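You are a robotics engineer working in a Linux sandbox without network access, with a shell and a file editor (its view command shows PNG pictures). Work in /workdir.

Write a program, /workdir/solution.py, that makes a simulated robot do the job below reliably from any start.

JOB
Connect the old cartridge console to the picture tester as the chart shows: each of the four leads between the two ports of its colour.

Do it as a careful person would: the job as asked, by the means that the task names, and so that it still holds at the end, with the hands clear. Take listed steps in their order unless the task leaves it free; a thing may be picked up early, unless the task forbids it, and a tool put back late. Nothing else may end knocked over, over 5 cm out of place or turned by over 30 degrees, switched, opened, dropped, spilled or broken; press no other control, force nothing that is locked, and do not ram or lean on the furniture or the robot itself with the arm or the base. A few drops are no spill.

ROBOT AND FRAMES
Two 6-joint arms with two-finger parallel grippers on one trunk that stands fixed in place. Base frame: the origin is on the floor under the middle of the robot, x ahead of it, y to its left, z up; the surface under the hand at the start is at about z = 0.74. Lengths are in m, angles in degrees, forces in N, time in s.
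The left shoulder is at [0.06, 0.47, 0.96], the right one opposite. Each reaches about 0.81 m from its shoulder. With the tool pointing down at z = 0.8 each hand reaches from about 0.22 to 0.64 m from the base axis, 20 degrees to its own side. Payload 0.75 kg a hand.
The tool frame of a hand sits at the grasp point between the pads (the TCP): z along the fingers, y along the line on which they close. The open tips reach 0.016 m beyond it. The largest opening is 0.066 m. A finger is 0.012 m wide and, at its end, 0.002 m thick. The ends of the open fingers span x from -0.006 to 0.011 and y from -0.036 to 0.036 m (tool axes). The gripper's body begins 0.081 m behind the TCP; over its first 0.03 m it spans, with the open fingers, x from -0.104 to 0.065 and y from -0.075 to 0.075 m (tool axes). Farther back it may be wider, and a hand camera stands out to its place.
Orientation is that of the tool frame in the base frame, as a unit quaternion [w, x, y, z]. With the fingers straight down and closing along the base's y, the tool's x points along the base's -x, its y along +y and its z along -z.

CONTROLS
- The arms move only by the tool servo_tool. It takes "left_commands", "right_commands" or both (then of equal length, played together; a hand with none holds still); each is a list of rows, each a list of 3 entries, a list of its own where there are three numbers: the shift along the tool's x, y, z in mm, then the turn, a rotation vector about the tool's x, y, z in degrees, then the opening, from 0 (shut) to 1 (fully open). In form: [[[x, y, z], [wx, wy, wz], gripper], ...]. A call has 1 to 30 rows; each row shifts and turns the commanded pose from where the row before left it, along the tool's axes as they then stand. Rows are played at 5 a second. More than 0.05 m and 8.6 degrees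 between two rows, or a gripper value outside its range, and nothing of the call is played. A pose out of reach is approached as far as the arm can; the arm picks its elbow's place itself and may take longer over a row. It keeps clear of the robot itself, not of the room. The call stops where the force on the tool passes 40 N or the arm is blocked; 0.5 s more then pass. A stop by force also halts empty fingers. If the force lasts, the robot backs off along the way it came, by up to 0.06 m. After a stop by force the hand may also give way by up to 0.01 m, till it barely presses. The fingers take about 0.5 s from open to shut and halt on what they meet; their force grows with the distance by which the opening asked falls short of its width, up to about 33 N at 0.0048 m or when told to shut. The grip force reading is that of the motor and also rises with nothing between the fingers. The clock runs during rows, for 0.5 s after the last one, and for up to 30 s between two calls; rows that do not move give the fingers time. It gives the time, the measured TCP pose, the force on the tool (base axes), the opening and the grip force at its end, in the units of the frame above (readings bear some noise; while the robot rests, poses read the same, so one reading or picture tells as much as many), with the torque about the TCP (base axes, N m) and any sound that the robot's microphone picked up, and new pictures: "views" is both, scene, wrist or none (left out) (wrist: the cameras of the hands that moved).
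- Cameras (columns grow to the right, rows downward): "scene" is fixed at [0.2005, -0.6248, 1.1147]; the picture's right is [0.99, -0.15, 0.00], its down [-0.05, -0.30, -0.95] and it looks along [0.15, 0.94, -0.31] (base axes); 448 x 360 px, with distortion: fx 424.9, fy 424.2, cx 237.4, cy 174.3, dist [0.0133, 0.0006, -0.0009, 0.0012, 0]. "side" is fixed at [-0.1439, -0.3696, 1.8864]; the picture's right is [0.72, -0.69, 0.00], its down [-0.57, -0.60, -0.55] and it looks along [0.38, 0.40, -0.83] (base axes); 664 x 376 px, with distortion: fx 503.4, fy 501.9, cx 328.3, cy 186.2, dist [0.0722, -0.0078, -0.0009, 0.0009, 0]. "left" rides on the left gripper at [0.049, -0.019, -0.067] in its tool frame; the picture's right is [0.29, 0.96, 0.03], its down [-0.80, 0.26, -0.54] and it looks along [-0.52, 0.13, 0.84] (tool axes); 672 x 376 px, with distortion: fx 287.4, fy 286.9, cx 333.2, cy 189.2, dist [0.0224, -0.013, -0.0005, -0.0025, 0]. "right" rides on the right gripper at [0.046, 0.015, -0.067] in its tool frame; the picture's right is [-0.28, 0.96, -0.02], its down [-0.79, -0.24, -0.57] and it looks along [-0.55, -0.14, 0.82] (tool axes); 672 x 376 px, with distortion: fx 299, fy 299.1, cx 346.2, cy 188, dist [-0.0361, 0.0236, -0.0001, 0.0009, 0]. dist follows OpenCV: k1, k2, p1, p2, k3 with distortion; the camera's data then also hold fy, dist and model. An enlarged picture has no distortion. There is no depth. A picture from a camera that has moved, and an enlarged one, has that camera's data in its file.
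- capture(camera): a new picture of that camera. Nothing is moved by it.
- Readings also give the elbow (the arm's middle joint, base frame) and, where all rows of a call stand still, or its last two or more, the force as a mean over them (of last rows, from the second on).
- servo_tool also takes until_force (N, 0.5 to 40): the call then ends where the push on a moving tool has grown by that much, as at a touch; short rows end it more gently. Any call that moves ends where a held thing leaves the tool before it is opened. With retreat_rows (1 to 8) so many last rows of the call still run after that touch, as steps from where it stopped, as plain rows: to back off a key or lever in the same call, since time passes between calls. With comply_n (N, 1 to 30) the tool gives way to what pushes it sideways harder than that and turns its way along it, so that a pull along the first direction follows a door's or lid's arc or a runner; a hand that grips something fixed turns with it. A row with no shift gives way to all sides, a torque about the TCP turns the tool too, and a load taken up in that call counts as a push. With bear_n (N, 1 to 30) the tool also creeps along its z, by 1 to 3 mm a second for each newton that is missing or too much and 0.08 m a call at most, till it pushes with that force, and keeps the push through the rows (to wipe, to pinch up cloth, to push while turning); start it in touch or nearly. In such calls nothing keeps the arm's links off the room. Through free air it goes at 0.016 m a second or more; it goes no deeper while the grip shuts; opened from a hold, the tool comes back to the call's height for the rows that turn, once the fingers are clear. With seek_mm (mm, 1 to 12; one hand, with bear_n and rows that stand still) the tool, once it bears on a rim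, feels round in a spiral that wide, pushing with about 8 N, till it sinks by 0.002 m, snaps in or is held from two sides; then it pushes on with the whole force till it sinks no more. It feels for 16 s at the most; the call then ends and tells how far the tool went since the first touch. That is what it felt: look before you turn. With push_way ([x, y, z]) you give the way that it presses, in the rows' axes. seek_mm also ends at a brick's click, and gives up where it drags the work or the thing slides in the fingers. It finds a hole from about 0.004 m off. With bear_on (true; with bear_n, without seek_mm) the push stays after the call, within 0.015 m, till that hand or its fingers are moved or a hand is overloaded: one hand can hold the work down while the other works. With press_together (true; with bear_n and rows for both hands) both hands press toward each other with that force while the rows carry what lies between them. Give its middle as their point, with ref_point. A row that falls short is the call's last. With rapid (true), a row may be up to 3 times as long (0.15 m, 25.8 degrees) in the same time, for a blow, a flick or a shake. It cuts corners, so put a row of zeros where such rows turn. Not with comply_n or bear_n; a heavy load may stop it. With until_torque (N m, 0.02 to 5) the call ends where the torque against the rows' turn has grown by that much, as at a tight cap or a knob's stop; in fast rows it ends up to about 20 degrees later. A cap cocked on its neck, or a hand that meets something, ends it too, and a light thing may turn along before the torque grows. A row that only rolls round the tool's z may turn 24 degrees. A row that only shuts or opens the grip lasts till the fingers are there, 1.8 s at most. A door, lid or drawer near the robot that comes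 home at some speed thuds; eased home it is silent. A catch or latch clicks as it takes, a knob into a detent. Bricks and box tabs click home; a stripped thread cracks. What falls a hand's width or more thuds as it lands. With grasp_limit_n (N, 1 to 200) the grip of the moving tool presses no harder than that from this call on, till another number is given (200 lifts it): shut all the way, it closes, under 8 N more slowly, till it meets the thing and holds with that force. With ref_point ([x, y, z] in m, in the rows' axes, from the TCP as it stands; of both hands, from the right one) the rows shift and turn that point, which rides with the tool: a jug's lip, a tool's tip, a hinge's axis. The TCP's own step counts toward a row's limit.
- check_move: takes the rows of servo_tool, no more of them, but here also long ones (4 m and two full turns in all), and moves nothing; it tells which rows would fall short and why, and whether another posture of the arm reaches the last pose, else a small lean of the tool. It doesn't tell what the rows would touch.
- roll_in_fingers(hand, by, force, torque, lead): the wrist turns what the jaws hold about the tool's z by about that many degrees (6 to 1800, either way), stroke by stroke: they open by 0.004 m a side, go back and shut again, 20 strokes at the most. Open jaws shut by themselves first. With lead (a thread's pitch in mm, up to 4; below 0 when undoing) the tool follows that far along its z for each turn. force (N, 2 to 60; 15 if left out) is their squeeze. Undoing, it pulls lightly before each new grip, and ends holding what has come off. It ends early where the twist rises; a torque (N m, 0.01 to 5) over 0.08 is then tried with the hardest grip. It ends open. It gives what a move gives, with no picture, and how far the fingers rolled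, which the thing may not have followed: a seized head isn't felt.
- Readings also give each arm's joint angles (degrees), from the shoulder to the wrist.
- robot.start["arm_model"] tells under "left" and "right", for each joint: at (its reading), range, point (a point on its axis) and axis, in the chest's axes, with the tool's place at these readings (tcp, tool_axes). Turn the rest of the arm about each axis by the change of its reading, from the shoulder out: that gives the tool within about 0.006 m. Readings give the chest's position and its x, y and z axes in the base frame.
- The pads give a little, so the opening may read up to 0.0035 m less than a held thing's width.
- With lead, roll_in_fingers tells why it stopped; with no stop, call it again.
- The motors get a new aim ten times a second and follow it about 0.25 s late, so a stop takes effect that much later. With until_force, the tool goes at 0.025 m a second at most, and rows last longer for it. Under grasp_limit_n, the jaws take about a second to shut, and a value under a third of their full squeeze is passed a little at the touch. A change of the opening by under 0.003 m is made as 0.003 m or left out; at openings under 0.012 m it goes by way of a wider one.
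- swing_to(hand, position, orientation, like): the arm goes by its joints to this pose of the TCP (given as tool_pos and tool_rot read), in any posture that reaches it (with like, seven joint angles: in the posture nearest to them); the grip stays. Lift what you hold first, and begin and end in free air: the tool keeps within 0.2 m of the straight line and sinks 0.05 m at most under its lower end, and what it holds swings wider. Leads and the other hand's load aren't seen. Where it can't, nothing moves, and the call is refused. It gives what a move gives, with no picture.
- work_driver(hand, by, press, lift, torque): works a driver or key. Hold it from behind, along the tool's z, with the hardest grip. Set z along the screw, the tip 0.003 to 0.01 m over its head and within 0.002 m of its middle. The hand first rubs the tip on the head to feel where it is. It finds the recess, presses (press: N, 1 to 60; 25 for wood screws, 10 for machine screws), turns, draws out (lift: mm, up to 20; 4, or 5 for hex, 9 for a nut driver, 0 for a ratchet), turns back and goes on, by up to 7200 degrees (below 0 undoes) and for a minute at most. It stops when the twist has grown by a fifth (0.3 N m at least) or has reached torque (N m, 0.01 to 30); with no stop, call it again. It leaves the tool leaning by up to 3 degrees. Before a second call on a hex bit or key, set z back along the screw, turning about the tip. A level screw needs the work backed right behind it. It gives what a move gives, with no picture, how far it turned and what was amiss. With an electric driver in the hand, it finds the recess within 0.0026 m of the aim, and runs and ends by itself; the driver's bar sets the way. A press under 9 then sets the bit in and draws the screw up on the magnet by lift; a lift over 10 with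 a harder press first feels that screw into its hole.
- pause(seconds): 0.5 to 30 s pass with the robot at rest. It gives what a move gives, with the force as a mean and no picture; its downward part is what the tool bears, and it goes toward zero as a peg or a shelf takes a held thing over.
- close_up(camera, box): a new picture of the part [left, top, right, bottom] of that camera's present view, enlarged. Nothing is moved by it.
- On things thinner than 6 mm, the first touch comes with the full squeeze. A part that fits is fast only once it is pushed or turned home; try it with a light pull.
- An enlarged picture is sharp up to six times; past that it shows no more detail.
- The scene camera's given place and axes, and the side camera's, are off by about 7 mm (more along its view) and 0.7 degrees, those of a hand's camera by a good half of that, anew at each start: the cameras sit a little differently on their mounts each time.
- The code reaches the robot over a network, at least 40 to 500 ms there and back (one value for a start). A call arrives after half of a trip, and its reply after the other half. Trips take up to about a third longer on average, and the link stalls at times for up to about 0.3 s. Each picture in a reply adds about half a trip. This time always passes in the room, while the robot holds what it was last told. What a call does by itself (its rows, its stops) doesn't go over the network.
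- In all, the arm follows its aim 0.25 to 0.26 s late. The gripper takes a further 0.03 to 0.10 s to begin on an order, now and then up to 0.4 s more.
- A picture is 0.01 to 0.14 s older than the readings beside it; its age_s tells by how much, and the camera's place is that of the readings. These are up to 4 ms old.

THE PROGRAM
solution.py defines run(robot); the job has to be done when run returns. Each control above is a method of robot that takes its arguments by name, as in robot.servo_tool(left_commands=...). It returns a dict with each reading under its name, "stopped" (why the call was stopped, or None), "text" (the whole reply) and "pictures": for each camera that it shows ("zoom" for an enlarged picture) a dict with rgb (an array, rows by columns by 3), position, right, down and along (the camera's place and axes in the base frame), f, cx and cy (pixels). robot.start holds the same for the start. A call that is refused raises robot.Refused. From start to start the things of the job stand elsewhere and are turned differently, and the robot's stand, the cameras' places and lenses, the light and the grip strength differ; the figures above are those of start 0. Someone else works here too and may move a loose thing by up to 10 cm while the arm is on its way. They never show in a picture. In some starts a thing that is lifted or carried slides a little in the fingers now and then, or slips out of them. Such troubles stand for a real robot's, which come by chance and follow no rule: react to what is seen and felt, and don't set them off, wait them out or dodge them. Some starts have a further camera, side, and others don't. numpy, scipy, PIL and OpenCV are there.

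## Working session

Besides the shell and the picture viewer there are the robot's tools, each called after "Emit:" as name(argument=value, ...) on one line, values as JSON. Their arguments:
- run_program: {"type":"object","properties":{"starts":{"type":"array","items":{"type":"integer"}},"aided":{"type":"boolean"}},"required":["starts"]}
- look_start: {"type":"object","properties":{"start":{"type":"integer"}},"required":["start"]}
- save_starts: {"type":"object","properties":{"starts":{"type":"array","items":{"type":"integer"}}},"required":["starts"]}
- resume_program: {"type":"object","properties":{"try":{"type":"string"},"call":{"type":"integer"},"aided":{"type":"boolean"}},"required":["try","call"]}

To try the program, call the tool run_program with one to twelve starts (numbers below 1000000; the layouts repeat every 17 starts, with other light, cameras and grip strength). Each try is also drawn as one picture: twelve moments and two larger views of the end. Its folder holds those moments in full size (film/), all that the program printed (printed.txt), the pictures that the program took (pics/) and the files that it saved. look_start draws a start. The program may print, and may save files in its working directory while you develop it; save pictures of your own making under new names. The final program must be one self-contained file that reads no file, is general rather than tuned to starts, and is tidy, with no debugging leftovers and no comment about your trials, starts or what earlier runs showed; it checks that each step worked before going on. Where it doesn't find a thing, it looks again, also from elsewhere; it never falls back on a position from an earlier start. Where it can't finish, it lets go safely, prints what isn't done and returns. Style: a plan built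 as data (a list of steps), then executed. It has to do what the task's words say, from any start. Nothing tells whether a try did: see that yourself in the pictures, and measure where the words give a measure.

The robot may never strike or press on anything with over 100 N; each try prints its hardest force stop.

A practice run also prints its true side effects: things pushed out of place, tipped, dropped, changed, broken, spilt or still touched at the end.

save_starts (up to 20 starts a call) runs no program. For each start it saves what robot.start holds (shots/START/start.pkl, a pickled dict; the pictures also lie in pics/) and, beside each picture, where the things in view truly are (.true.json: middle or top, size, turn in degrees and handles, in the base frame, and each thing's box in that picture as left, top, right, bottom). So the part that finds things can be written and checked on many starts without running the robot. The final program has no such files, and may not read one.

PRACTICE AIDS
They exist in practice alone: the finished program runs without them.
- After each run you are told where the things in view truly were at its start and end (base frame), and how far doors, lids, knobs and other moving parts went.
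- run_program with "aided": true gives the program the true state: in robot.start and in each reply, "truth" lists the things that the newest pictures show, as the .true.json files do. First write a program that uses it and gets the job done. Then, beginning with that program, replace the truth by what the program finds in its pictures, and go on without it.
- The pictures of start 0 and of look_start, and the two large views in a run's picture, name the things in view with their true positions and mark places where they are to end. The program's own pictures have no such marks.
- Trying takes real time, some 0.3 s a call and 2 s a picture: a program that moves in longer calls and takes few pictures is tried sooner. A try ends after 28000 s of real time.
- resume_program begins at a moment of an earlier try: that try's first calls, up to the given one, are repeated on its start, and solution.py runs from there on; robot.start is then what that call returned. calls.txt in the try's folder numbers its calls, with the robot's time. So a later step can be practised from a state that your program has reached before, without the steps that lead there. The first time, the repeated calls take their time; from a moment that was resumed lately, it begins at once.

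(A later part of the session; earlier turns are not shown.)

View /workdir/v/a.png

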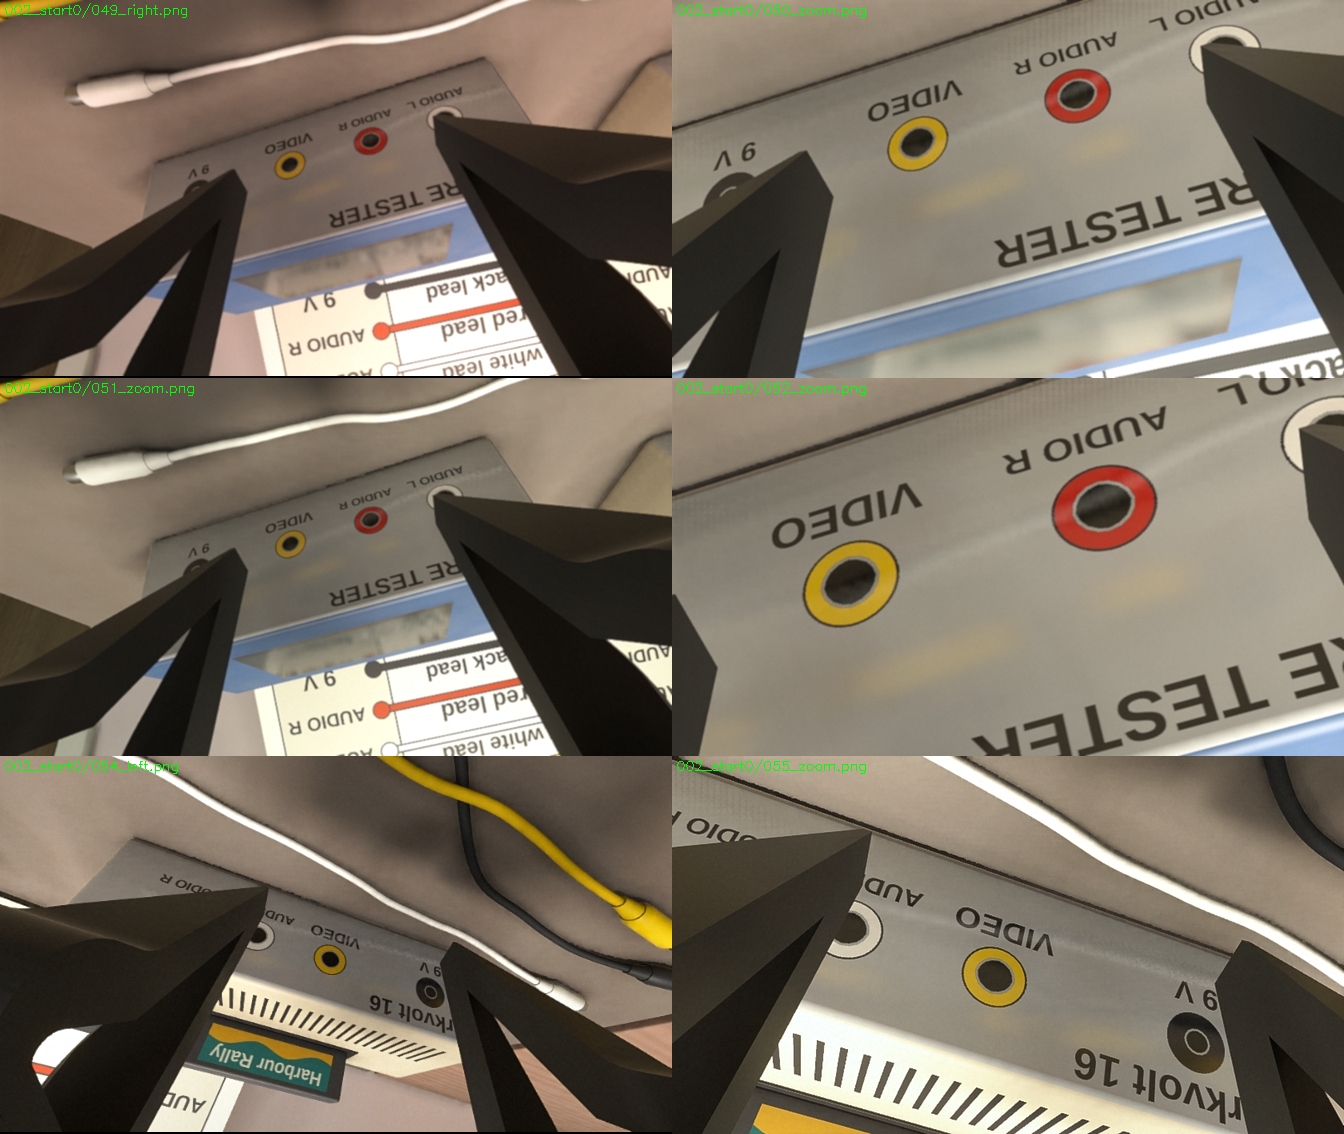

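```bash
cd /workdir; cat > dev/base.py <<'E'
import pickle, numpy as np, cv2
from scipy.spatial.transform import Rotation as Rot
np.set_printoptions(precision=4, suppress=True, linewidth=200)
def qmat(q): return Rot.from_quat([q[1],q[2],q[3],q[0]]).as_matrix()
def matq(R):
    x,y,z,w=Rot.from_matrix(R).as_quat(); return [float(w),float(x),float(y),float(z)]
def rv(R): return Rot.from_matrix(R).as_rotvec()
def rot(v): return Rot.from_rotvec(v).as_matrix()
def eul(a,d): return Rot.from_euler(a,d,degrees=True).as_matrix()
DOWN=np.diag([-1.,1,-1]); REV=np.diag([1.,-1,-1])
def ori(yaw=0,tilt=0,roll=0,base=REV):
    return eul('z',yaw)@eul('x',roll)@eul('y',-tilt)@base
IDX=[0,1,3,4,5,6]
class Kin:
    def __init__(s,start,h):
        m=start['arm_model'][h]; c=np.array(start['chest position'])
        s.q0=np.radians(np.array(m['at'])[IDX]); s.pt=np.array(m['point'])[IDX]+c; s.ax=np.array(m['axis'])[IDX]
        s.ax/=np.linalg.norm(s.ax,axis=1)[:,None]
        s.rng=np.radians(np.array(m['range'])[IDX]); s.tcp=np.array(m['tcp'])+c; s.R=Rot.from_matrix(np.array(m['tool_axes']).T).as_matrix()
    def fk(s,q,jac=False):
        R=np.eye(3);t=np.zeros(3);A=[];P=[]
        for i in range(6):
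            A.append(R@s.ax[i]);P.append(R@s.pt[i]+t)
            Ri=cv2.Rodrigues(s.ax[i]*(q[i]-s.q0[i]))[0]
            t=t+R@(s.pt[i]-Ri@s.pt[i]);R=R@Ri
        p=R@s.tcp+t
        if jac:
            A=np.array(A);return p,R@s.R,np.vstack([np.cross(A,p-np.array(P)).T,A.T])
        return p,R@s.R
    def ik(s,p,R,q,n=30):
        q=np.array(q,float)
        for i in range(n):
            p1,R1,J=s.fk(q,True);e=np.r_[p-p1,rv(R@R1.T)]
            if np.abs(e).max()<1e-6:break
            d=np.linalg.solve(J.T@J+1e-5*np.eye(6),J.T@e);q+=d*min(1,0.3/np.abs(d).max())
        return q
LOG=[]
class Arm:
    def __init__(s,robot,h,start=None):
        s.r=robot;s.h=h;s.last=robot.start;s.k=Kin(start or robot.start,h);s.cp,s.cR=s.pose();s.g=1;s.cq=s.k.ik(s.cp,s.cR,s.qr())
    def pose(s): return np.array(s.last[s.h+'_tool_pos']),qmat(s.last[s.h+'_tool_rot'])
    def qr(s): return np.radians(np.array(s.last[s.h+'_joint angles'])[IDX])
    def q(s): return s.k.ik(*s.pose(),s.qr())
    def play(s,poses,tag='',**k):
        for i in range(0,len(poses),30):
            rows=[]
            for p,R in poses[i:i+30]:
                rows.append([(s.cR.T@(p-s.cp)*1000).tolist(),np.degrees(rv(s.cR.T@R)).tolist(),s.g]);s.cp,s.cR=p,R;s.cq=s.k.ik(p,R,s.cq)
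            s.last=s.r.servo_tool(**{s.h+'_commands':rows},**k)
            LOG.append(dict(h=s.h,tag=tag,cp=s.cp,cR=s.cR,cq=s.cq,res=s.last))
            if s.last['stopped']: print('STOP',s.last['stopped']);break
        return s.last
    def line(s,p1,R1,step=0.03,ang=7,hold=0,**k):
        p0,R0=s.cp,s.cR;v=rv(R0.T@R1);p1=np.array(p1,float)
        n=int(max(1,np.ceil(np.linalg.norm(p1-p0)/step),np.ceil(np.degrees(np.linalg.norm(v))/ang)))
        return s.play([(p0+(p1-p0)*i/n,R0@rot(v*i/n)) for i in range(1,n+1)]+[(p1,R1)]*hold,**k)
    def joints(s,qs,**k): return s.play([s.k.fk(q) for q in qs],**k)
    def swing(s,p,R,q=None):
        kw={} if q is None else dict(like=np.insert(np.degrees(q),2,0).tolist())
        s.last=s.r.swing_to(hand=s.h,position=[float(x) for x in p],orientation=matq(R),**kw);s.cp,s.cR=np.array(p,float),R;s.cq=s.k.ik(s.cp,R,s.qr())
        LOG.append(dict(h=s.h,tag='swing',cp=s.cp,cR=s.cR,cq=s.cq,res=s.last))
    def show(s,tag=''):
        l=s.last;p,R=s.pose();h=s.h
        print(tag,'t',l['t'],'p',p,'dp',((p-s.cp)*1000).round(1),'q',np.degrees(s.qr()).round(0),'dq',np.degrees(s.q()-s.cq).round(2),'F',l[h+'_contact_force'],'w',l[h+'_gripper_width'],'gf',l[h+'_grip_force'],l['stopped'] or '')
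    def zoom(s,box=(0,0,672,376),tag='',cam=None):
        r=s.r.close_up(camera=cam or s.h,box=[int(b) for b in box]);LOG.append(dict(h=s.h,tag=tag,cam=cam or s.h,pic=r['pictures']['zoom'],res=s.last,truth=r.get('truth')));return r['pictures']['zoom']
def dump(robot):
    pickle.dump(dict(start=robot.start,log=LOG),open('log.pkl','wb'))
E
cat > dev/e2.py <<'E'
def run(robot):
  try:
    rng=np.random.default_rng(0)
    a=Arm(robot,'right');l=Arm(robot,'left')
    l.line([0.36,0.36,1.0],DOWN)
    a.line([0.34,-0.1,0.92],ori(-90,20));a.show()
    a.line([0.33,-0.1,0.84],ori(0,35));a.show()
    a.swing([0.33,-0.1,0.83],ori(0,35),a.cq);a.show('swing');print(a.last['text'])
    q0=a.cq.copy()
    for j in range(6):
        A=3 if j<3 else 5
        for v in list(np.linspace(0,A,7)[1:])+list(np.linspace(A,-A,13)[1:])+list(np.linspace(-A,0,4)[1:]):
            q=q0.copy();q[j]+=np.radians(v);a.joints([q],tag=f'j{j}')
    for k in range(12):
        q=q0+np.radians(rng.uniform(-2,2,6))
        a.joints([(q+a.cq)/2,q],tag='pre');a.show('pre')
        amp=np.radians([1.5,1.5,1.5,1.5,1.5,1.5])*np.array([1,1,-1,1,1,1])
        if k%2: qs=[q+amp*(1-i/28)*(-1)**i for i in range(29)]
        else: qs=[q+amp*(1-i/28)*(-1)**(i//2) for i in range(29)]
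        a.joints(qs,tag='dither');a.show(f'dither{k%2}')
  finally: dump(robot)
E
cat dev/base.py dev/e2.py > solution.py
```

```text
(no output)
```

Emit:
run_program(starts=[0,1,2], aided=true)

```text
start 0: the program ran to its end; ended at 200 s after 154 calls; force stops 0; side effects: none; picture: runs/003_start0/film.png
truly, at the start (base frame, m): red lead middle [0.257, 0.157, 0.742]; red plug middle [0.259, 0.441, 0.745], turned 0.0 degrees; red plug middle [0.255, -0.126, 0.745], turned 0.0 degrees; black lead middle [0.322, 0.216, 0.742]; black plug middle [0.345, 0.488, 0.745], turned 18.0 degrees; black plug middle [0.297, -0.063, 0.745], turned -6.0 degrees; yellow lead middle [0.331, 0.152, 0.743]; yellow plug middle [0.328, 0.435, 0.745], turned 0.0 degrees; yellow plug middle [0.334, -0.131, 0.745], turned 1.0 degrees; white lead middle [0.381, 0.189, 0.742]; white plug middle [0.391, 0.472, 0.745], turned -2.0 degrees; white plug middle [0.371, -0.095, 0.745], turned -2.0 degrees; picture tester middle [0.465, -0.009, 0.782], turned -83.0 degrees; old cartridge console middle [0.465, 0.316, 0.786], turned -82.0 degrees; wiring chart middle [0.663, 0.103, 0.881], turned -91.0 degrees
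truly, at the end (base frame, m): red lead middle [0.257, 0.157, 0.742]; red plug middle [0.259, 0.441, 0.745], turned 0.0 degrees; red plug middle [0.255, -0.126, 0.745], turned 0.0 degrees; black lead middle [0.322, 0.216, 0.742]; black plug middle [0.345, 0.488, 0.745], turned 18.0 degrees; black plug middle [0.297, -0.063, 0.745], turned -6.0 degrees; yellow lead middle [0.331, 0.152, 0.743]; yellow plug middle [0.328, 0.435, 0.745], turned 0.0 degrees; yellow plug middle [0.334, -0.131, 0.745], turned 1.0 degrees; white lead middle [0.381, 0.189, 0.742]; white plug middle [0.391, 0.472, 0.745], turned -2.0 degrees; white plug middle [0.371, -0.095, 0.745], turned -2.0 degrees; picture tester middle [0.465, -0.009, 0.782], turned -83.0 degrees; old cartridge console middle [0.465, 0.316, 0.786], turned -82.0 degrees; wiring chart middle [0.663, 0.103, 0.881], turned -91.0 degrees
 0.19  0.45  0.01 -0.09] F [1.6, 1.8, -0.8] w 0.0659 gf 0.0 
pre t 153.7 p [ 0.3253 -0.097   0.8274] dp [ -2.1  -9.3 -11.7] q [ 68.  27. 107. -50.  43. -76.] dq [-0.26  0.86  0.95  0.47  0.1  -0.02] F [-1.1, -1.5, -0.4] w 0.0659 gf 0.0 
dither1 t 160.1 p [ 0.3251 -0.0921  0.8296] dp [-2.3 -4.4 -9.5] q [ 68.  27. 107. -50.  43. -76.] dq [ 0.01  0.87  0.53  0.06 -0.17  0.06] F [0.8, 1.2, -1.6] w 0.0659 gf 0.0 
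pre t 161.2 p [ 0.3255 -0.1129  0.8125] dp [-0.2  2.1  1. ] q [ 67.  28. 109. -51.  43. -77.] dq [-0.02 -0.06 -0.36  0.66 -0.07 -0.46] F [0.4, 0.1, 1.8] w 0.0659 gf 0.0 
dither0 t 162.0 p [ 0.3229 -0.1154  0.8084] dp [-2.8 -0.4 -3.1] q [ 68.  28. 110. -51.  44. -76.] dq [ 0.3   0.44 -0.19  0.69  0.45  0.48] F [0.3, -1.4, 3.2] w 0.0659 gf 0.1 
pre t 163.0 p [ 0.3187 -0.0986  0.8166] dp [ -6.8  -7.1 -18. ] q [ 68.  28. 108. -49.  43. -74.] dq [0.52 2.02 0.4  0.58 0.69 0.65] F [-0.3, 0.7, -2.3] w 0.0659 gf 0.1 
dither1 t 169.6 p [ 0.3194 -0.0939  0.8222] dp [ -6.1  -2.4 -12.4] q [ 68.  27. 107. -48.  43. -74.] dq [ 0.64  1.62 -0.21  0.8   0.81  0.52] F [-0.7, -1.1, -1.8] w 0.0659 gf 0.2 
pre t 170.6 p [ 0.3351 -0.1177  0.8158] dp [-4.   4.5 -1.3] q [ 66.  28. 108. -51.  45. -77.] dq [ 0.63  0.45 -0.76  1.05  0.42  0.55] F [0.0, 0.2, 1.5] w 0.0659 gf 0.1 
dither0 t 177.1 p [ 0.333  -0.1243  0.8063] dp [ -6.1  -2.1 -10.8] q [ 66.  29. 109. -50.  46. -77.] dq [ 0.62  1.55 -0.42  1.24  0.93  0.19] F [0.2, 0.6, 0.0] w 0.0659 gf 0.1 
pre t 178.2 p [ 0.327  -0.1021  0.8225] dp [ -6.   -6.  -17.4] q [ 67.  27. 108. -49.  43. -76.] dq [0.48 2.09 0.11 0.7  0.85 0.73] F [0.1, -0.7, -2.4] w 0.0659 gf 0.2 
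dither1 t 184.6 p [ 0.3276 -0.0965  0.8299] dp [ -5.4  -0.4 -10. ] q [ 67.  26. 107. -49.  43. -76.] dq [ 0.69  1.44 -0.41  0.67  0.84  0.89] F [1.4, 2.9, -0.8] w 0.0659 gf 0.2 
pre t 185.7 p [ 0.3311 -0.0895  0.8364] dp [ -5.3  -2.2 -10.1] q [ 67.  26. 106. -49.  43. -75.] dq [ 0.48  1.22 -0.21  1.18  0.83  0.11] F [-1.0, -1.8, 0.3] w 0.0659 gf 0.1 
dither0 t 192.1 p [ 0.3307 -0.0882  0.8373] dp [-5.7 -0.9 -9.2] q [ 68.  26. 106. -50.  43. -74.] dq [ 0.65  1.17 -0.21  0.8   0.78  0.46] F [0.8, -0.5, -0.3] w 0.0659 gf 0.0 
pre t 193.1 p [ 0.3355 -0.1034  0.8184] dp [-5.3  3.7 -2.6] q [ 67.  29. 107. -52.  44. -72.] dq [ 0.83  0.5  -0.35  0.35  0.31  1.21] F [0.6, 0.7, 1.2] w 0.0659 gf 0.1 
dither1 t 199.6 p [ 0.3342 -0.1084  0.8107] dp [ -6.6  -1.3 -10.3] q [ 67.  29. 107. -52.  44. -73.] dq [ 0.79  1.41 -0.22  0.68  0.81  0.83] F [-0.2, -0.1, 0.0] w 0.0659 gf 0.0

start 1: the program ran to its end; ended at 196 s after 154 calls; force stops 0; side effects: none; picture: runs/003_start1/film.png
truly, at the start (base frame, m): red lead middle [0.337, 0.176, 0.748]; red plug middle [0.361, 0.457, 0.75], turned -6.0 degrees; red plug middle [0.308, -0.104, 0.75], turned -5.0 degrees; black lead middle [0.334, 0.035, 0.748]; black plug middle [0.38, 0.313, 0.75], turned -19.0 degrees; black plug middle [0.307, -0.247, 0.75], turned -5.0 degrees; yellow lead middle [0.406, 0.172, 0.747]; yellow plug middle [0.426, 0.455, 0.75], turned -4.0 degrees; yellow plug middle [0.387, -0.111, 0.75], turned -4.0 degrees; white lead middle [0.454, 0.149, 0.747]; white plug middle [0.485, 0.431, 0.75], turned -6.0 degrees; white plug middle [0.423, -0.133, 0.75], turned -6.0 degrees; picture tester middle [0.535, -0.07, 0.786], turned -89.0 degrees; old cartridge console middle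 [0.546, 0.247, 0.791], turned -87.0 degrees
truly, at the end (base frame, m): red lead middle [0.337, 0.176, 0.748]; red plug middle [0.361, 0.457, 0.75], turned -6.0 degrees; red plug middle [0.308, -0.104, 0.75], turned -5.0 degrees; black lead middle [0.334, 0.035, 0.748]; black plug middle [0.38, 0.313, 0.75], turned -19.0 degrees; black plug middle [0.307, -0.247, 0.75], turned -5.0 degrees; yellow lead middle [0.406, 0.172, 0.747]; yellow plug middle [0.426, 0.455, 0.75], turned -4.0 degrees; yellow plug middle [0.387, -0.111, 0.75], turned -4.0 degrees; white lead middle [0.454, 0.149, 0.747]; white plug middle [0.485, 0.431, 0.75], turned -6.0 degrees; white plug middle [0.423, -0.133, 0.75], turned -6.0 degrees; picture tester middle [0.535, -0.07, 0.786], turned -89.0 degrees; old cartridge console middle [0.546, 0.247, 0.791], turned -87.0 degrees; video board leaflet middle [0.593, -0.136, 0.536], turned -2.0 degrees; wiring chart middle [0.728, 0.09, 0.888], turned -92.0 degrees
68.  26. 110. -49.  44. -74.] dq [ 0.08  0.72  0.35 -0.21  0.08  0.41] F [0.7, 1.1, -0.8] w 0.066 gf 0.1 
pre t 150.5 p [ 0.3246 -0.0953  0.8292] dp [-2.8 -7.6 -9.9] q [ 68.  26. 107. -50.  44. -76.] dq [-0.02  0.75  0.81  0.3   0.28  0.35] F [-1.0, -0.4, -0.7] w 0.066 gf 0.0 
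dither1 t 156.9 p [ 0.3261 -0.0916  0.8305] dp [-1.3 -3.9 -8.6] q [ 68.  27. 107. -50.  43. -76.] dq [-0.07  0.85  0.4  -0.01 -0.15  0.11] F [0.6, 0.9, 0.1] w 0.066 gf 0.1 
pre t 157.9 p [ 0.3241 -0.1139  0.8116] dp [-1.6  1.1  0.1] q [ 67.  28. 110. -51.  43. -76.] dq [ 0.11 -0.12  0.02  0.43 -0.19 -0.02] F [-0.1, 0.5, 0.5] w 0.066 gf 0.1 
dither0 t 159.0 p [ 0.3232 -0.1149  0.8085] dp [-2.5  0.1 -3. ] q [ 67.  28. 110. -51.  43. -76.] dq [ 0.22  0.35 -0.08  0.55  0.07  0.26] F [-0.2, -0.5, 1.7] w 0.066 gf 0.0 
pre t 160.0 p [ 0.3208 -0.0985  0.8186] dp [ -4.7  -7.  -16. ] q [ 68.  28. 108. -48.  43. -75.] dq [0.23 1.82 0.23 0.77 0.67 0.11] F [-0.6, 0.6, -2.3] w 0.066 gf 0.1 
dither1 t 166.4 p [ 0.3211 -0.0947  0.8244] dp [ -4.4  -3.2 -10.2] q [ 68.  27. 108. -49.  43. -74.] dq [0.42 1.23 0.05 0.46 0.59 0.48] F [-0.7, -0.6, -0.4] w 0.066 gf 0.1 
pre t 167.4 p [ 0.3349 -0.1199  0.8153] dp [-4.2  2.3 -1.8] q [ 66.  28. 109. -51.  45. -76.] dq [ 0.55  0.23 -0.13  0.52  0.09  0.87] F [0.0, -0.4, 1.2] w 0.066 gf 0.1 
dither0 t 173.8 p [ 0.3348 -0.1244  0.809 ] dp [-4.3 -2.2 -8.1] q [ 66.  29. 109. -51.  45. -77.] dq [0.38 0.97 0.1  0.46 0.24 0.51] F [-0.3, 0.7, -0.3] w 0.066 gf 0.1 
pre t 174.8 p [ 0.3291 -0.1033  0.8235] dp [ -3.9  -7.2 -16.4] q [ 67.  27. 108. -50.  42. -77.] dq [ 0.24  1.88  0.41 -0.01  0.58  0.56] F [0.2, 1.0, -2.1] w 0.066 gf 0.1 
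dither1 t 181.3 p [ 0.3287 -0.0994  0.8286] dp [ -4.3  -3.3 -11.3] q [ 67.  26. 108. -49.  42. -77.] dq [0.33 1.27 0.19 0.39 0.28 0.44] F [0.6, 0.4, -1.4] w 0.066 gf 0.1 
pre t 182.3 p [ 0.3316 -0.0919  0.8347] dp [ -4.8  -4.6 -11.8] q [ 67.  26. 107. -50.  42. -74.] dq [0.27 1.05 0.61 0.37 0.05 0.36] F [-0.6, -1.4, -1.1] w 0.066 gf 0.1 
dither0 t 188.7 p [ 0.3318 -0.0894  0.8369] dp [-4.6 -2.1 -9.6] q [ 67.  26. 106. -50.  43. -74.] dq [0.47 1.09 0.1  0.39 0.45 0.76] F [-0.9, 0.7, -0.1] w 0.066 gf 0.0 
pre t 189.7 p [ 0.3368 -0.1051  0.8187] dp [-4.   2.  -2.3] q [ 66.  28. 107. -52.  44. -73.] dq [ 0.51  0.28 -0.06  0.33  0.    0.78] F [0.6, -0.2, 1.1] w 0.066 gf 0.2 
dither1 t 196.3 p [ 0.3358 -0.1104  0.8106] dp [ -5.   -3.3 -10.4] q [ 66.  29. 108. -52.  44. -73.] dq [0.38 1.17 0.2  0.54 0.27 0.51] F [0.2, -0.3, -1.1] w 0.066 gf 0.0

start 2: the program ran to its end; ended at 190 s after 154 calls; force stops 0; side effects: none; picture: runs/003_start2/film.png
truly, at the start (base frame, m): red lead middle [0.332, -0.021, 0.741]; red plug middle [0.387, 0.256, 0.744], turned -11.0 degrees; red plug middle [0.277, -0.299, 0.744], turned -11.0 degrees; black lead middle [0.357, -0.147, 0.742]; black plug middle [0.358, 0.135, 0.745], turned -7.0 degrees; black plug middle [0.352, -0.428, 0.744], turned -1.0 degrees; yellow lead middle [0.354, -0.148, 0.741]; yellow plug middle [0.41, 0.13, 0.744], turned -11.0 degrees; yellow plug middle [0.3, -0.425, 0.744], turned -11.0 degrees; white lead middle [0.388, -0.083, 0.743]; white plug middle [0.438, 0.196, 0.744], turned -12.0 degrees; white plug middle [0.324, -0.357, 0.744], turned 170.0 degrees; old cartridge console middle [0.523, 0.002, 0.784], turned -108.0 degrees; picture tester middle [0.498, -0.245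, 0.78], turned -111.0 degrees; wiring chart middle [0.713, -0.116, 0.868], turned -95.0 degrees
truly, at the end (base frame, m): red lead middle [0.332, -0.021, 0.741]; red plug middle [0.387, 0.256, 0.744], turned -11.0 degrees; red plug middle [0.277, -0.299, 0.744], turned -11.0 degrees; black lead middle [0.357, -0.147, 0.742]; black plug middle [0.358, 0.135, 0.745], turned -7.0 degrees; black plug middle [0.352, -0.428, 0.744], turned -1.0 degrees; yellow lead middle [0.354, -0.148, 0.741]; yellow plug middle [0.41, 0.13, 0.744], turned -11.0 degrees; yellow plug middle [0.3, -0.425, 0.744], turned -11.0 degrees; white lead middle [0.388, -0.083, 0.743]; white plug middle [0.438, 0.196, 0.744], turned -12.0 degrees; white plug middle [0.324, -0.357, 0.744], turned 170.0 degrees; picture tester middle [0.498, -0.245, 0.78], turned -111.0 degrees; old cartridge console middle [0.523, 0.002, 0.784], turned -108.0 degrees; wiring chart middle [0.713, -0.116, 0.868], turned -95.0 degrees; carton leaflet middle [0.6, -0.091, 0.528], turned -9.0 degrees
110. -49.  44. -75.] dq [-0.06  0.73  0.44  0.14 -0.26  0.12] F [0.6, 0.5, -0.4] w 0.066 gf 0.1 
pre t 145.2 p [ 0.3252 -0.0949  0.8301] dp [-2.2 -7.2 -9. ] q [ 68.  26. 107. -49.  43. -76.] dq [-0.1   0.66  0.73  0.38  0.24  0.18] F [-1.4, -1.4, 0.4] w 0.066 gf 0.0 
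dither1 t 151.6 p [ 0.3259 -0.0913  0.8307] dp [-1.5 -3.6 -8.4] q [ 68.  27. 107. -50.  43. -76.] dq [-0.04  0.9   0.19  0.33  0.08 -0.12] F [0.0, -0.9, -0.9] w 0.066 gf 0.1 
pre t 152.6 p [ 0.3242 -0.1116  0.81  ] dp [-1.5  3.4 -1.5] q [ 67.  28. 109. -51.  43. -76.] dq [ 0.28  0.41 -0.5   0.33 -0.06  0.3 ] F [0.7, 0.3, 2.4] w 0.066 gf 0.1 
dither0 t 153.3 p [ 0.3243 -0.1117  0.8099] dp [-1.4  3.3 -1.6] q [ 67.  28. 109. -51.  43. -76.] dq [ 0.26  0.42 -0.49  0.31 -0.08  0.32] F [0.0, 1.7, 3.5] w 0.066 gf 0.0 
pre t 154.3 p [ 0.3217 -0.0997  0.8182] dp [ -3.8  -8.2 -16.4] q [ 68.  27. 108. -49.  42. -74.] dq [ 0.16  1.76  0.65 -0.1   0.37  0.44] F [0.3, 0.4, -2.5] w 0.066 gf 0.0 
dither1 t 160.7 p [ 0.3209 -0.0954  0.8238] dp [ -4.6  -3.9 -10.8] q [ 68.  27. 108. -49.  42. -74.] dq [ 0.35  1.06  0.54 -0.01  0.01  0.56] F [-0.5, 1.6, -0.3] w 0.066 gf 0.2 
pre t 161.6 p [ 0.3369 -0.1195  0.8164] dp [-2.2  2.7 -0.7] q [ 66.  28. 109. -51.  44. -77.] dq [ 0.25  0.07 -0.15  0.45 -0.32  0.57] F [0.2, -0.7, 0.3] w 0.066 gf 0.1 
dither0 t 168.0 p [ 0.3352 -0.1252  0.8092] dp [-3.9 -3.  -7.9] q [ 66.  28. 109. -51.  44. -77.] dq [ 0.18  0.75  0.37  0.48 -0.15  0.43] F [-0.6, 0.0, -0.1] w 0.066 gf 0.2 
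pre t 169.0 p [ 0.3306 -0.1037  0.8225] dp [ -2.4  -7.6 -17.4] q [ 67.  27. 108. -50.  42. -77.] dq [ 0.01  2.02  0.43 -0.21  0.29  0.37] F [-0.3, 0.1, -1.3] w 0.066 gf 0.0 
dither1 t 175.3 p [ 0.3296 -0.0996  0.8306] dp [-3.4 -3.5 -9.3] q [ 67.  26. 108. -49.  42. -77.] dq [0.2  0.95 0.32 0.29 0.14 0.37] F [-0.3, 0.2, -0.3] w 0.066 gf 0.1 
pre t 176.3 p [ 0.3331 -0.0913  0.8375] dp [-3.3 -4.  -9. ] q [ 67.  26. 107. -50.  42. -74.] dq [0.16 0.78 0.52 0.19 0.07 0.64] F [-0.6, -2.6, 0.0] w 0.066 gf 0.0 
dither0 t 182.7 p [ 0.3339 -0.0884  0.8397] dp [-2.5 -1.1 -6.8] q [ 67.  26. 106. -50.  42. -74.] dq [0.22 0.76 0.12 0.09 0.   0.31] F [0.7, 0.6, 0.4] w 0.066 gf 0.1 
pre t 183.7 p [ 0.3389 -0.1045  0.8192] dp [-1.9  2.6 -1.8] q [ 66.  28. 107. -52.  43. -73.] dq [ 0.25  0.27 -0.12  0.03 -0.38  0.5 ] F [0.0, -0.5, 1.0] w 0.066 gf 0.1 
dither1 t 190.1 p [ 0.3373 -0.1083  0.8122] dp [-3.5 -1.2 -8.8] q [ 66.  29. 108. -52.  44. -73.] dq [ 0.27  1.07  0.03  0.31 -0.1   0.24] F [0.9, 2.1, -0.9] w 0.066 gf 0.1
```

```bash
cd /workdir; grep -h STOP runs/003*/printed.txt; head -4 runs/003_start0/printed.txt; cat > an1.py <<'E'
exec(open('dev/base.py').read())
for s in (0,2):
    D=pickle.load(open(f'runs/003_start{s}/log.pkl','rb'));k=Kin(D['start'],'right')
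    for j in range(6):
        o=[]
        for e in D['log']:
            if e['tag']==f'j{j}':
                r=e['res'];qr=np.radians(np.array(r['right_joint angles'])[IDX]);q=k.ik(np.array(r['right_tool_pos']),qmat(r['right_tool_rot']),qr)
                p,R,J=k.fk(qr,True);tau=J.T@np.r_[r['right_contact_force'],r['right_ft_torque']]
                o.append([np.degrees(e['cq'][j]),np.degrees(q[j]),tau[j]]);err=p-r['right_tool_pos']
        o=np.array(o);c=o[-1,0];np.set_printoptions(precision=2)
        print(s,'j',j,'fit tau vs dq',np.polyfit(np.radians(o[:,1]-o[:,0]),o[:,2],1),'fkerr mm',err*1000)
        if s==0 and j in(0,3): print('  cmd',o[:,0]-c)
        print('  dq ',o[:,1]-o[:,0])
        if s==0: print('  tau',o[:,2])
E
python3 an1.py
```

```text
 t 4.5 p [ 0.3405 -0.1007  0.9127] dp [ 0.5 -0.7 -7.3] q [ 57.  37.  65. -10.  96. -32.] dq [-0.2   0.91 -0.07  0.24 -0.07  0.03] F [4.1, 5.9, -0.1] w 0.0659 gf 0.2 
 t 7.8 p [ 0.3304 -0.1006  0.8355] dp [ 0.4 -0.6 -4.5] q [ 67.  26. 107. -49.  45. -77.] dq [-0.04  0.88 -0.59  0.47  0.56  0.23] F [1.4, 3.4, -1.8] w 0.0659 gf 0.1 
swing t 8.6 p [ 0.3295 -0.1012  0.8289] dp [-0.5 -1.2 -1.1] q [ 67.  26. 108. -50.  43. -76.] dq [-0.07  0.04  0.05  0.44  0.07 -0.28] F [0.9, 1.1, 2.4] w 0.0659 gf 0.0 
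t: 8.6
0 j 0 fit tau vs dq [4.21 0.13] fkerr mm [0.17 0.13 0.32]
  cmd [ 0.5  1.   1.5  2.   2.5  3.   2.5  2.   1.5  1.   0.5  0.  -0.5 -1.  -1.5 -2.  -2.5 -3.  -2.  -1.   0. ]
  dq  [-0.03 -0.1  -0.14  0.12 -0.19 -0.3   0.23  0.05  0.29 -0.01  0.32  0.23  0.27  0.22  0.09  0.34  0.27  0.18 -0.02  0.    0.21]
  tau [-0.21  0.21 -0.32  0.67  0.15  0.2  -0.29  0.03  0.05  0.14  0.14 -0.11  0.03  0.23  0.36 -0.06  0.4   0.38  0.32  0.1   0.45]
0 j 1 fit tau vs dq [50.54 -0.34] fkerr mm [-0.19 -0.15  0.21]
  dq  [ 0.04 -0.07  0.12  0.04 -0.14 -0.22  0.28  0.79  1.23  1.19  0.98  1.15  1.08  1.24  1.37  1.35  1.02  1.14  0.16 -0.51 -0.42]
  tau [-0.34 -0.07 -0.11 -0.24 -0.94 -1.15 -0.63  0.01  0.47  0.92  0.74  0.69  0.37  0.72  1.11  0.82  0.81  0.77  0.11 -0.34 -0.44]
0 j 2 fit tau vs dq [75.22 -0.54] fkerr mm [-0.55  0.03 -0.18]
  dq  [ 0.21  0.   -0.03  0.07  0.42 -0.07  0.5   1.01  1.44  1.2   0.98  0.98  1.05  0.98  0.89  1.1   0.96  0.71 -0.07 -0.19 -0.04]
  tau [-0.52 -0.46 -0.38 -0.27 -0.87 -0.59 -0.11  0.63  0.85  0.77  1.4   1.01  0.64  0.96  1.31  0.9   0.75  0.76 -0.67 -0.6  -0.89]
0 j 3 fit tau vs dq [ 3.39 -0.07] fkerr mm [0.32 0.15 0.65]
  cmd [ 0.83  1.67  2.5   3.33  4.17  5.    4.17  3.33  2.5   1.67  0.83 -0.   -0.83 -1.67 -2.5  -3.33 -4.17 -5.   -3.33 -1.67  0.  ]
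  dq  [ 0.48  0.46 -0.19 -0.25  0.1  -0.04  0.49 -0.03  0.86  0.74  0.66  0.37  0.32  0.29  0.2   0.4   0.24 -0.03  0.3   0.28 -0.52]
  tau [-0.24 -0.07 -0.21 -0.22  0.08 -0.03 -0.12 -0.08 -0.12  0.05 -0.11  0.11  0.   -0.09 -0.05  0.02 -0.09 -0.05  0.08 -0.   -0.11]
0 j 4 fit tau vs dq [30.58  0.04] fkerr mm [ 0.19 -0.25  0.6 ]
  dq  [-0.4  -0.4  -0.09 -0.34 -0.49 -0.46 -0.22  0.4   0.09  0.42 -0.14  0.4   0.12  0.22  0.27  0.02  0.36  0.39 -0.41 -0.69 -0.31]
  tau [-0.11 -0.04 -0.09 -0.02 -0.41 -0.51 -0.19  0.34 -0.08  0.49 -0.31  0.11  0.24  0.31 -0.03  0.01  0.25  0.25  0.11 -0.25  0.11]
0 j 5 fit tau vs dq [2.05 0.01] fkerr mm [ 0.15 -0.18  0.24]
  dq  [ 0.05 -0.66 -0.03 -0.35  0.33 -0.22 -0.1   0.36 -0.14  0.61  0.23  0.13 -0.03  0.09  0.79  0.42  0.13  0.04 -0.56 -0.41  0.02]
  tau [-0.   -0.04  0.07  0.02  0.04 -0.02 -0.03  0.04 -0.    0.03  0.04  0.05  0.01  0.    0.01  0.02  0.02  0.    0.03 -0.05 -0.02]
2 j 0 fit tau vs dq [-17.04   0.03] fkerr mm [-0.45 -0.04 -0.22]
  dq  [-0.23 -0.01 -0.16 -0.03 -0.03 -0.07  0.17  0.25  0.29  0.2   0.35  0.39  0.25  0.16  0.39  0.3   0.37  0.38 -0.05  0.05 -0.07]
2 j 1 fit tau vs dq [57.15 -0.63] fkerr mm [0.31 0.06 0.8 ]
  dq  [ 0.12  0.16  0.03 -0.1  -0.08 -0.55 -0.06  0.43  0.94  1.05  1.31  1.4   1.33  1.53  1.53  1.39  1.5   1.37  0.34 -0.23 -0.11]
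2 j 2 fit tau vs dq [58.55 -0.39] fkerr mm [-0.37  0.46  0.52]
  dq  [ 0.08  0.31 -0.02 -0.18 -0.21 -0.08  0.4   0.81  0.88  0.95  1.05  0.97  0.71  1.07  1.06  1.06  1.03  0.78  0.21  0.37  0.54]
2 j 3 fit tau vs dq [11.69 -0.05] fkerr mm [0.15 0.13 0.04]
  dq  [-0.52 -0.04 -0.2  -0.25 -0.18 -0.12 -0.08  0.04  0.18  0.3   0.17  0.26  0.19  0.1   0.16  0.43  0.34  0.46  0.04 -0.07 -0.02]
2 j 4 fit tau vs dq [16.77  0.15] fkerr mm [0.29 0.21 0.33]
  dq  [-0.48 -0.38 -0.2  -0.48 -0.26 -0.37  0.42  0.39  0.38  0.27  0.19  0.02  0.17  0.29  0.04  0.    0.11  0.14 -0.39 -0.63 -0.53]
2 j 5 fit tau vs dq [3.92 0.01] fkerr mm [0.19 0.41 0.37]
  dq  [-0.44 -0.63 -0.15 -0.66  0.05 -0.94  0.19  0.02  0.39 -0.02 -0.19 -0.17  0.04  0.06 -0.12 -0.2   0.08 -0.2   0.14 -0.45 -0.07]
```

```bash
cd /workdir; sed -n '/^pre/,$p' runs/003_start0/printed.txt | head -14 | cut -c1-170;  cat > an1.py <<'E'
exec(open('dev/base.py').read())
D=pickle.load(open(f'runs/003_start0/log.pkl','rb'))
base=set(D['start'].keys())
for e in D['log']:
    r=e['res']
    x={k:v for k,v in r.items() if k not in base and 'allow' not in k}
    if x: print(r['t'],e['tag'],x)
    if abs(r['t']-162.0)<.01: print(r['text'])
E
python3 an1.py
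```

```text
pre t 116.2 p [ 0.333  -0.096   0.8351] dp [ -3.2  -8.2 -14. ] q [ 68.  26. 107. -52.  44. -74.] dq [-0.22  1.07  0.94  0.71 -0.25 -0.54] F [-0.3, -0.5, -2.0] w 0.0659 gf
dither0 t 122.7 p [ 0.3338 -0.0903  0.8424] dp [-2.4 -2.5 -6.7] q [ 68.  26. 106. -53.  44. -74.] dq [ 0.11  0.59  0.38  0.11 -0.1   0.02] F [-0.5, -2.2, 0.2] w 0.0659 gf
pre t 123.7 p [ 0.3223 -0.1043  0.8203] dp [-1.2  2.1 -0.3] q [ 68.  27. 108. -49.  44. -77.] dq [ 0.19  0.13 -0.25  0.23 -0.03  0.03] F [-0.4, 0.2, 0.2] w 0.0659 gf 0.1 
dither1 t 130.2 p [ 0.3207 -0.1112  0.8124] dp [-2.8 -4.8 -8.2] q [ 68.  28. 109. -49.  44. -77.] dq [ 0.05  0.8   0.4   0.41  0.14 -0.05] F [-1.8, -0.9, 0.5] w 0.0659 gf
pre t 131.2 p [ 0.3228 -0.1024  0.8319] dp [ -0.8  -3.3 -10.9] q [ 68.  26. 109. -52.  44. -75.] dq [-0.19  1.33 -0.02  0.49 -0.15 -0.04] F [1.9, 3.7, -1.8] w 0.0659 gf 0
dither0 t 137.7 p [ 0.3235 -0.1011  0.8377] dp [-0.1 -2.  -5.1] q [ 69.  25. 109. -52.  45. -75.] dq [-0.06  0.67 -0.    0.05  0.11  0.28] F [0.8, 2.3, 0.0] w 0.0659 gf 0
pre t 138.7 p [ 0.3401 -0.0997  0.8388] dp [-3.4 -6.1 -4.8] q [ 67.  26. 107. -52.  44. -75.] dq [0.15 0.05 0.91 0.22 0.4  0.02] F [-1.3, -2.8, 1.0] w 0.0659 gf 0.0 
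dither1 t 145.2 p [ 0.3422 -0.0962  0.837 ] dp [-1.3 -2.6 -6.6] q [ 66.  27. 106. -52.  44. -75.] dq [0.02 0.71 0.16 0.15 0.1  0.13] F [1.2, 3.9, -0.1] w 0.0659 gf 0.1 
pre t 146.2 p [ 0.3207 -0.1118  0.8185] dp [ 1.4  0.8 -4.2] q [ 68.  27. 109. -49.  44. -75.] dq [-0.07  0.94 -0.62 -0.1   0.18  0.18] F [1.8, 1.5, -0.8] w 0.0659 gf 0.1 
dither0 t 152.6 p [ 0.3174 -0.1164  0.8146] dp [-1.9 -3.8 -8.1] q [ 68.  27. 110. -48.  44. -75.] dq [-0.05  0.91  0.19  0.45  0.01 -0.09] F [1.6, 1.8, -0.8] w 0.0659 gf 
pre t 153.7 p [ 0.3253 -0.097   0.8274] dp [ -2.1  -9.3 -11.7] q [ 68.  27. 107. -50.  43. -76.] dq [-0.26  0.86  0.95  0.47  0.1  -0.02] F [-1.1, -1.5, -0.4] w 0.0659 gf
dither1 t 160.1 p [ 0.3251 -0.0921  0.8296] dp [-2.3 -4.4 -9.5] q [ 68.  27. 107. -50.  43. -76.] dq [ 0.01  0.87  0.53  0.06 -0.17  0.06] F [0.8, 1.2, -1.6] w 0.0659 gf 
pre t 161.2 p [ 0.3255 -0.1129  0.8125] dp [-0.2  2.1  1. ] q [ 67.  28. 109. -51.  43. -77.] dq [-0.02 -0.06 -0.36  0.66 -0.07 -0.46] F [0.4, 0.1, 1.8] w 0.0659 gf 0.0 
dither0 t 162.0 p [ 0.3229 -0.1154  0.8084] dp [-2.8 -0.4 -3.1] q [ 68.  28. 110. -51.  44. -76.] dq [ 0.3   0.44 -0.19  0.69  0.45  0.48] F [0.3, -1.4, 3.2] w 0.0659 gf 
162.0 dither {'right hand out of reach, approached as far as the arm can': "row 1 (row 1: the arm would meet the robot's body; short by 0.007 m and 1.0 degrees)"}
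t: 162.0
left_tool_pos: [0.3592, 0.3613, 0.9993]
left_tool_rot: [-0.004, 0.001, 1.0, 0.001]
left_contact_force: [2.4, -1.5, 0.8]
left_ft_torque: [0.08, 0.06, -0.02]
left_gripper_width: 0.0659
left_grip_force: 0.1
left_joint angles: [19.9, -6.1, 0.0, 108.7, 0.1, 78.0, 19.8]
left_elbow: [0.0861, 0.461, 1.2651]
right_tool_pos: [0.3229, -0.1154, 0.8084]
right_tool_rot: [0.033, 0.956, 0.01, 0.29]
right_contact_force: [0.3, -1.4, 3.2]
right_ft_torque: [0.12, 0.36, 0.07]
right_gripper_width: 0.0659
right_grip_force: 0.1
right_joint angles: [67.5, 28.3, 0.0, 109.5, -50.7, 43.9, -75.5]
right_elbow: [0.134, -0.29, 1.196]
right hand out of reach, approached as far as the arm can: row 1 (row 1: the arm would meet the robot's body; short by 0.007 m and 1.0 degrees)
right joints allow a turn about the tool's z of: [0.0, 0.0]
chest position: [-0.0, 0.0, 0.9602]
chest axes: [[1.0, 0.0, 0.0], [0.0, 1.0, 0.0], [0.0, 0.0, 1.0]]
```

```bash
cd /workdir; cat > dev/e3.py <<'E'
import re
def minx(a,y,z,R):
    ps=[np.array([0.45-0.01*i,y,z]) for i in range(29)]
    Rm=ori(-90 if a.h=='right' else 90) if R[0,0]>0.3 else R
    poses=[(np.array([0.42,y,0.9]),Rm)]+[(p,R) for p in ps]
    cp,cR=a.cp,a.cR;rows=[]
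    for p,R in poses:
        rows.append([(cR.T@(p-cp)*1000).tolist(),np.degrees(rv(cR.T@R)).tolist(),0.2]);cp,cR=p,R
    t=a.r.check_move(**{a.h+'_commands':rows})['text']
    F.write(f'{y} {z} {t}\n')
    m=re.search(r'rows? (\d+)',t)
    return f"{0.45-0.01*(int(m.group(1))-3):.2f}{'b' if 'body' in t else '?'}" if m else 'all'
def run(robot):
    global F
    F=open('raw.txt','w');O=open('out.txt','w')
    a=Arm(robot,'right');l=Arm(robot,'left')
    l.line([0.36,0.46,1.05],DOWN)
    for y in (0.06,-0.15,-0.35):
      for nm,base in(('N',DOWN),('R',REV)):
        print('insert',nm,y,[(t,minx(a,y,0.765,ori(0,t,0,base))) for t in (0,10,20,30,40)],file=O)
    for y in (-0.1,-0.33,-0.45):
      for nm,base in(('N',DOWN),('R',REV)):
        for t in (0,20):
          print('pick',nm,y,'tilt',t,[(r,minx(a,y,0.745,ori(-90,t,r,base))) for r in (0,-10,-20)],file=O)
    F.close();O.close()
E
cat dev/base.py dev/e3.py > solution.py
```

```text
(no output)
```

Emit:
run_program(starts=[0], aided=true)

```text
start 0: the program ran to its end; ended at 10 s after 67 calls; force stops 0; side effects: none; picture: runs/004_start0/film.png
truly, at the start (base frame, m): red lead middle [0.257, 0.157, 0.742]; red plug middle [0.259, 0.441, 0.745], turned 0.0 degrees; red plug middle [0.255, -0.126, 0.745], turned 0.0 degrees; black lead middle [0.322, 0.216, 0.742]; black plug middle [0.345, 0.488, 0.745], turned 18.0 degrees; black plug middle [0.297, -0.063, 0.745], turned -6.0 degrees; yellow lead middle [0.331, 0.152, 0.743]; yellow plug middle [0.328, 0.435, 0.745], turned 0.0 degrees; yellow plug middle [0.334, -0.131, 0.745], turned 1.0 degrees; white lead middle [0.381, 0.189, 0.742]; white plug middle [0.391, 0.472, 0.745], turned -2.0 degrees; white plug middle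 [0.371, -0.095, 0.745], turned -2.0 degrees; picture tester middle [0.465, -0.009, 0.782], turned -83.0 degrees; old cartridge console middle [0.465, 0.316, 0.786], turned -82.0 degrees; wiring chart middle [0.663, 0.103, 0.881], turned -91.0 degrees
truly, at the end (base frame, m): red lead middle [0.257, 0.157, 0.742]; red plug middle [0.259, 0.441, 0.745], turned 0.0 degrees; red plug middle [0.255, -0.126, 0.745], turned 0.0 degrees; black lead middle [0.322, 0.216, 0.742]; black plug middle [0.345, 0.488, 0.745], turned 18.0 degrees; black plug middle [0.297, -0.063, 0.745], turned -6.0 degrees; yellow lead middle [0.331, 0.152, 0.743]; yellow plug middle [0.328, 0.435, 0.745], turned 0.0 degrees; yellow plug middle [0.334, -0.131, 0.745], turned 1.0 degrees; white lead middle [0.381, 0.189, 0.742]; white plug middle [0.391, 0.472, 0.745], turned -2.0 degrees; white plug middle [0.371, -0.095, 0.745], turned -2.0 degrees; picture tester middle [0.465, -0.009, 0.782], turned -83.0 degrees; old cartridge console middle [0.465, 0.316, 0.786], turned -82.0 degrees; wiring chart middle [0.663, 0.103, 0.881], turned -91.0 degrees
```

```bash
cd /workdir; d=$(ls -d runs/* | tail -1); cat $d/out.txt; sed -n '1p;5p;33p' $d/raw.txt | cut -c1-600
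```

```text
insert N 0.06 [(0, '0.47?'), (10, '0.47?'), (20, '0.47?'), (30, '0.46?'), (40, '0.28b')]
insert R 0.06 [(0, '0.47?'), (10, '0.47?'), (20, '0.47?'), (30, '0.47?'), (40, '0.47?')]
insert N -0.15 [(0, '0.21b'), (10, '0.25b'), (20, '0.27b'), (30, '0.28b'), (40, '0.28b')]
insert R -0.15 [(0, '0.21b'), (10, '0.21b'), (20, '0.32b'), (30, '0.34b'), (40, '0.34b')]
insert N -0.35 [(0, '0.21b'), (10, '0.25b'), (20, '0.27b'), (30, '0.28b'), (40, '0.32?')]
insert R -0.35 [(0, '0.21b'), (10, '0.23b'), (20, '0.32b'), (30, '0.34b'), (40, '0.34b')]
pick N -0.1 tilt 0 [(0, '0.25b'), (-10, '0.23b'), (-20, '0.22b')]
pick N -0.1 tilt 20 [(0, '0.25b'), (-10, '0.46?'), (-20, '0.47?')]
pick R -0.1 tilt 0 [(0, '0.25b'), (-10, '0.23b'), (-20, '0.22b')]
pick R -0.1 tilt 20 [(0, '0.25b'), (-10, '0.46?'), (-20, '0.47?')]
pick N -0.33 tilt 0 [(0, '0.25b'), (-10, '0.24b'), (-20, '0.22b')]
pick N -0.33 tilt 20 [(0, '0.25b'), (-10, '0.24b'), (-20, '0.23b')]
pick R -0.33 tilt 0 [(0, '0.25b'), (-10, '0.24b'), (-20, '0.22b')]
pick R -0.33 tilt 20 [(0, '0.25b'), (-10, '0.24b'), (-20, '0.23b')]
pick N -0.45 tilt 0 [(0, '0.25b'), (-10, '0.24b'), (-20, '0.22b')]
pick N -0.45 tilt 20 [(0, '0.25b'), (-10, '0.24b'), (-20, '0.23b')]
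pick R -0.45 tilt 0 [(0, '0.25b'), (-10, '0.24b'), (-20, '0.22b')]
pick R -0.45 tilt 20 [(0, '0.25b'), (-10, '0.24b'), (-20, '0.23b')]
0.06 0.765 right hand would fall short: row 1, 2, 3, 4, 5, 6, 7, 8, 9, 10, 11, 12, 27, 28, 29, 30 (row 1: the arm is stretched; short by 0.09 m and 0.0 degrees; no clear posture reaches the last pose from here)
0.06 0.765 right hand would fall short: row 20, 21, 22, 23, 24, 25, 26, 27, 28, 29, 30 (row 20: the arm would meet the robot's body; short by 0.008 m and 0.0 degrees; no clear posture reaches the last pose from here)
-0.1 0.745 right hand would fall short: row 26, 27, 28, 29, 30 (row 26: the arm would meet the robot's body; short by 0.007 m and 0.0 degrees; no clear posture reaches the last pose from here)
```

```bash
cd /workdir; cat >> dev/base.py <<'E'
import builtins
_O=open('out.txt','w') if __name__!='__main__' else None
def print(*a,**k):
    builtins.print(*a,**k,file=_O,flush=True)
def settle(a,p,R,n=3,tol=0.002):
    p=np.array(p,float)
    for i in range(n):
        p1,R1=a.pose()
        if np.linalg.norm(p-p1)<tol: break
        a.line(a.cp+p-p1,R@R1.T@a.cR)
E
cat > dev/e4.py <<'E'
def run(robot):
  try:
    a=Arm(robot,'right');l=Arm(robot,'left')
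    T=robot.start['truth']
    pl=min([t for t in T if t['name']=='yellow plug'],key=lambda t:t['centre'][1]);dv=[t for t in T if t['name']=='picture tester'][0]
    cs=[t for t in T if 'console' in t['name']][0]
    for arm,d in((a,dv),(l,cs)):
        yaw=d['yaw']+90;Rz=eul('z',yaw);c=np.array(d['centre']);c[2]=d['foot_top_z'][0];f=c-Rz[:,0]*d['size'][1]/2
        for off,t in(([-0.08,0,0.11],35),([-0.05,0,0.08],40)):
            p=f+Rz@off;R=ori(yaw,t,0,DOWN);arm.line(p,R);settle(arm,p,R);arm.show('face');arm.zoom(tag='face')
        arm.zoom((130,0,370,200),tag='face');arm.zoom((330,0,570,200),tag='face')
    l.line([0.33,0.25,0.88],ori(-80,25,0,DOWN));l.line([0.33,0.12,0.80],ori(-80,30,0,DOWN))
    yaw=(pl['yaw']+90)%180-180;R=ori(yaw,25,0,DOWN);c=np.array(pl['centre'])
    a.g=0.5
    a.line(c+[0,0,0.08],R);a.line(c+[0,0,0.035],R);settle(a,c+[0,0,0.035],R);a.show('above');a.zoom(tag='above');a.zoom((230,80,454,206),tag='above')
    for i in range(8):
        a.line(a.cp-[0,0,0.007],a.cR);a.show('down')
    a.zoom(tag='down');l.zoom(tag='obs')
    a.g=0;a.line(a.cp,a.cR);a.show('shut');a.zoom(tag='shut')
    a.line(a.cp+[0,0,0.09],a.cR,step=0.015);a.show('lift');a.zoom((230,80,454,280),tag='lift')
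    d=dv;yaw=d['yaw']+90;Rz=eul('z',yaw);c=np.array(d['centre']);c[2]=d['foot_top_z'][0];f=c-Rz[:,0]*d['size'][1]/2
    p=f+Rz@[-0.055,-0.02,0.04];R=ori(yaw,25,0,DOWN);a.line(p+[0,0,0.02],R);a.line(p,R);settle(a,p,R);a.show('pre');a.zoom(tag='pre');l.zoom(tag='obs');l.zoom((230,80,454,206),tag='obs')
  finally: dump(robot)
E
cat dev/base.py dev/e4.py > solution.py
```

```text
(no output)
```

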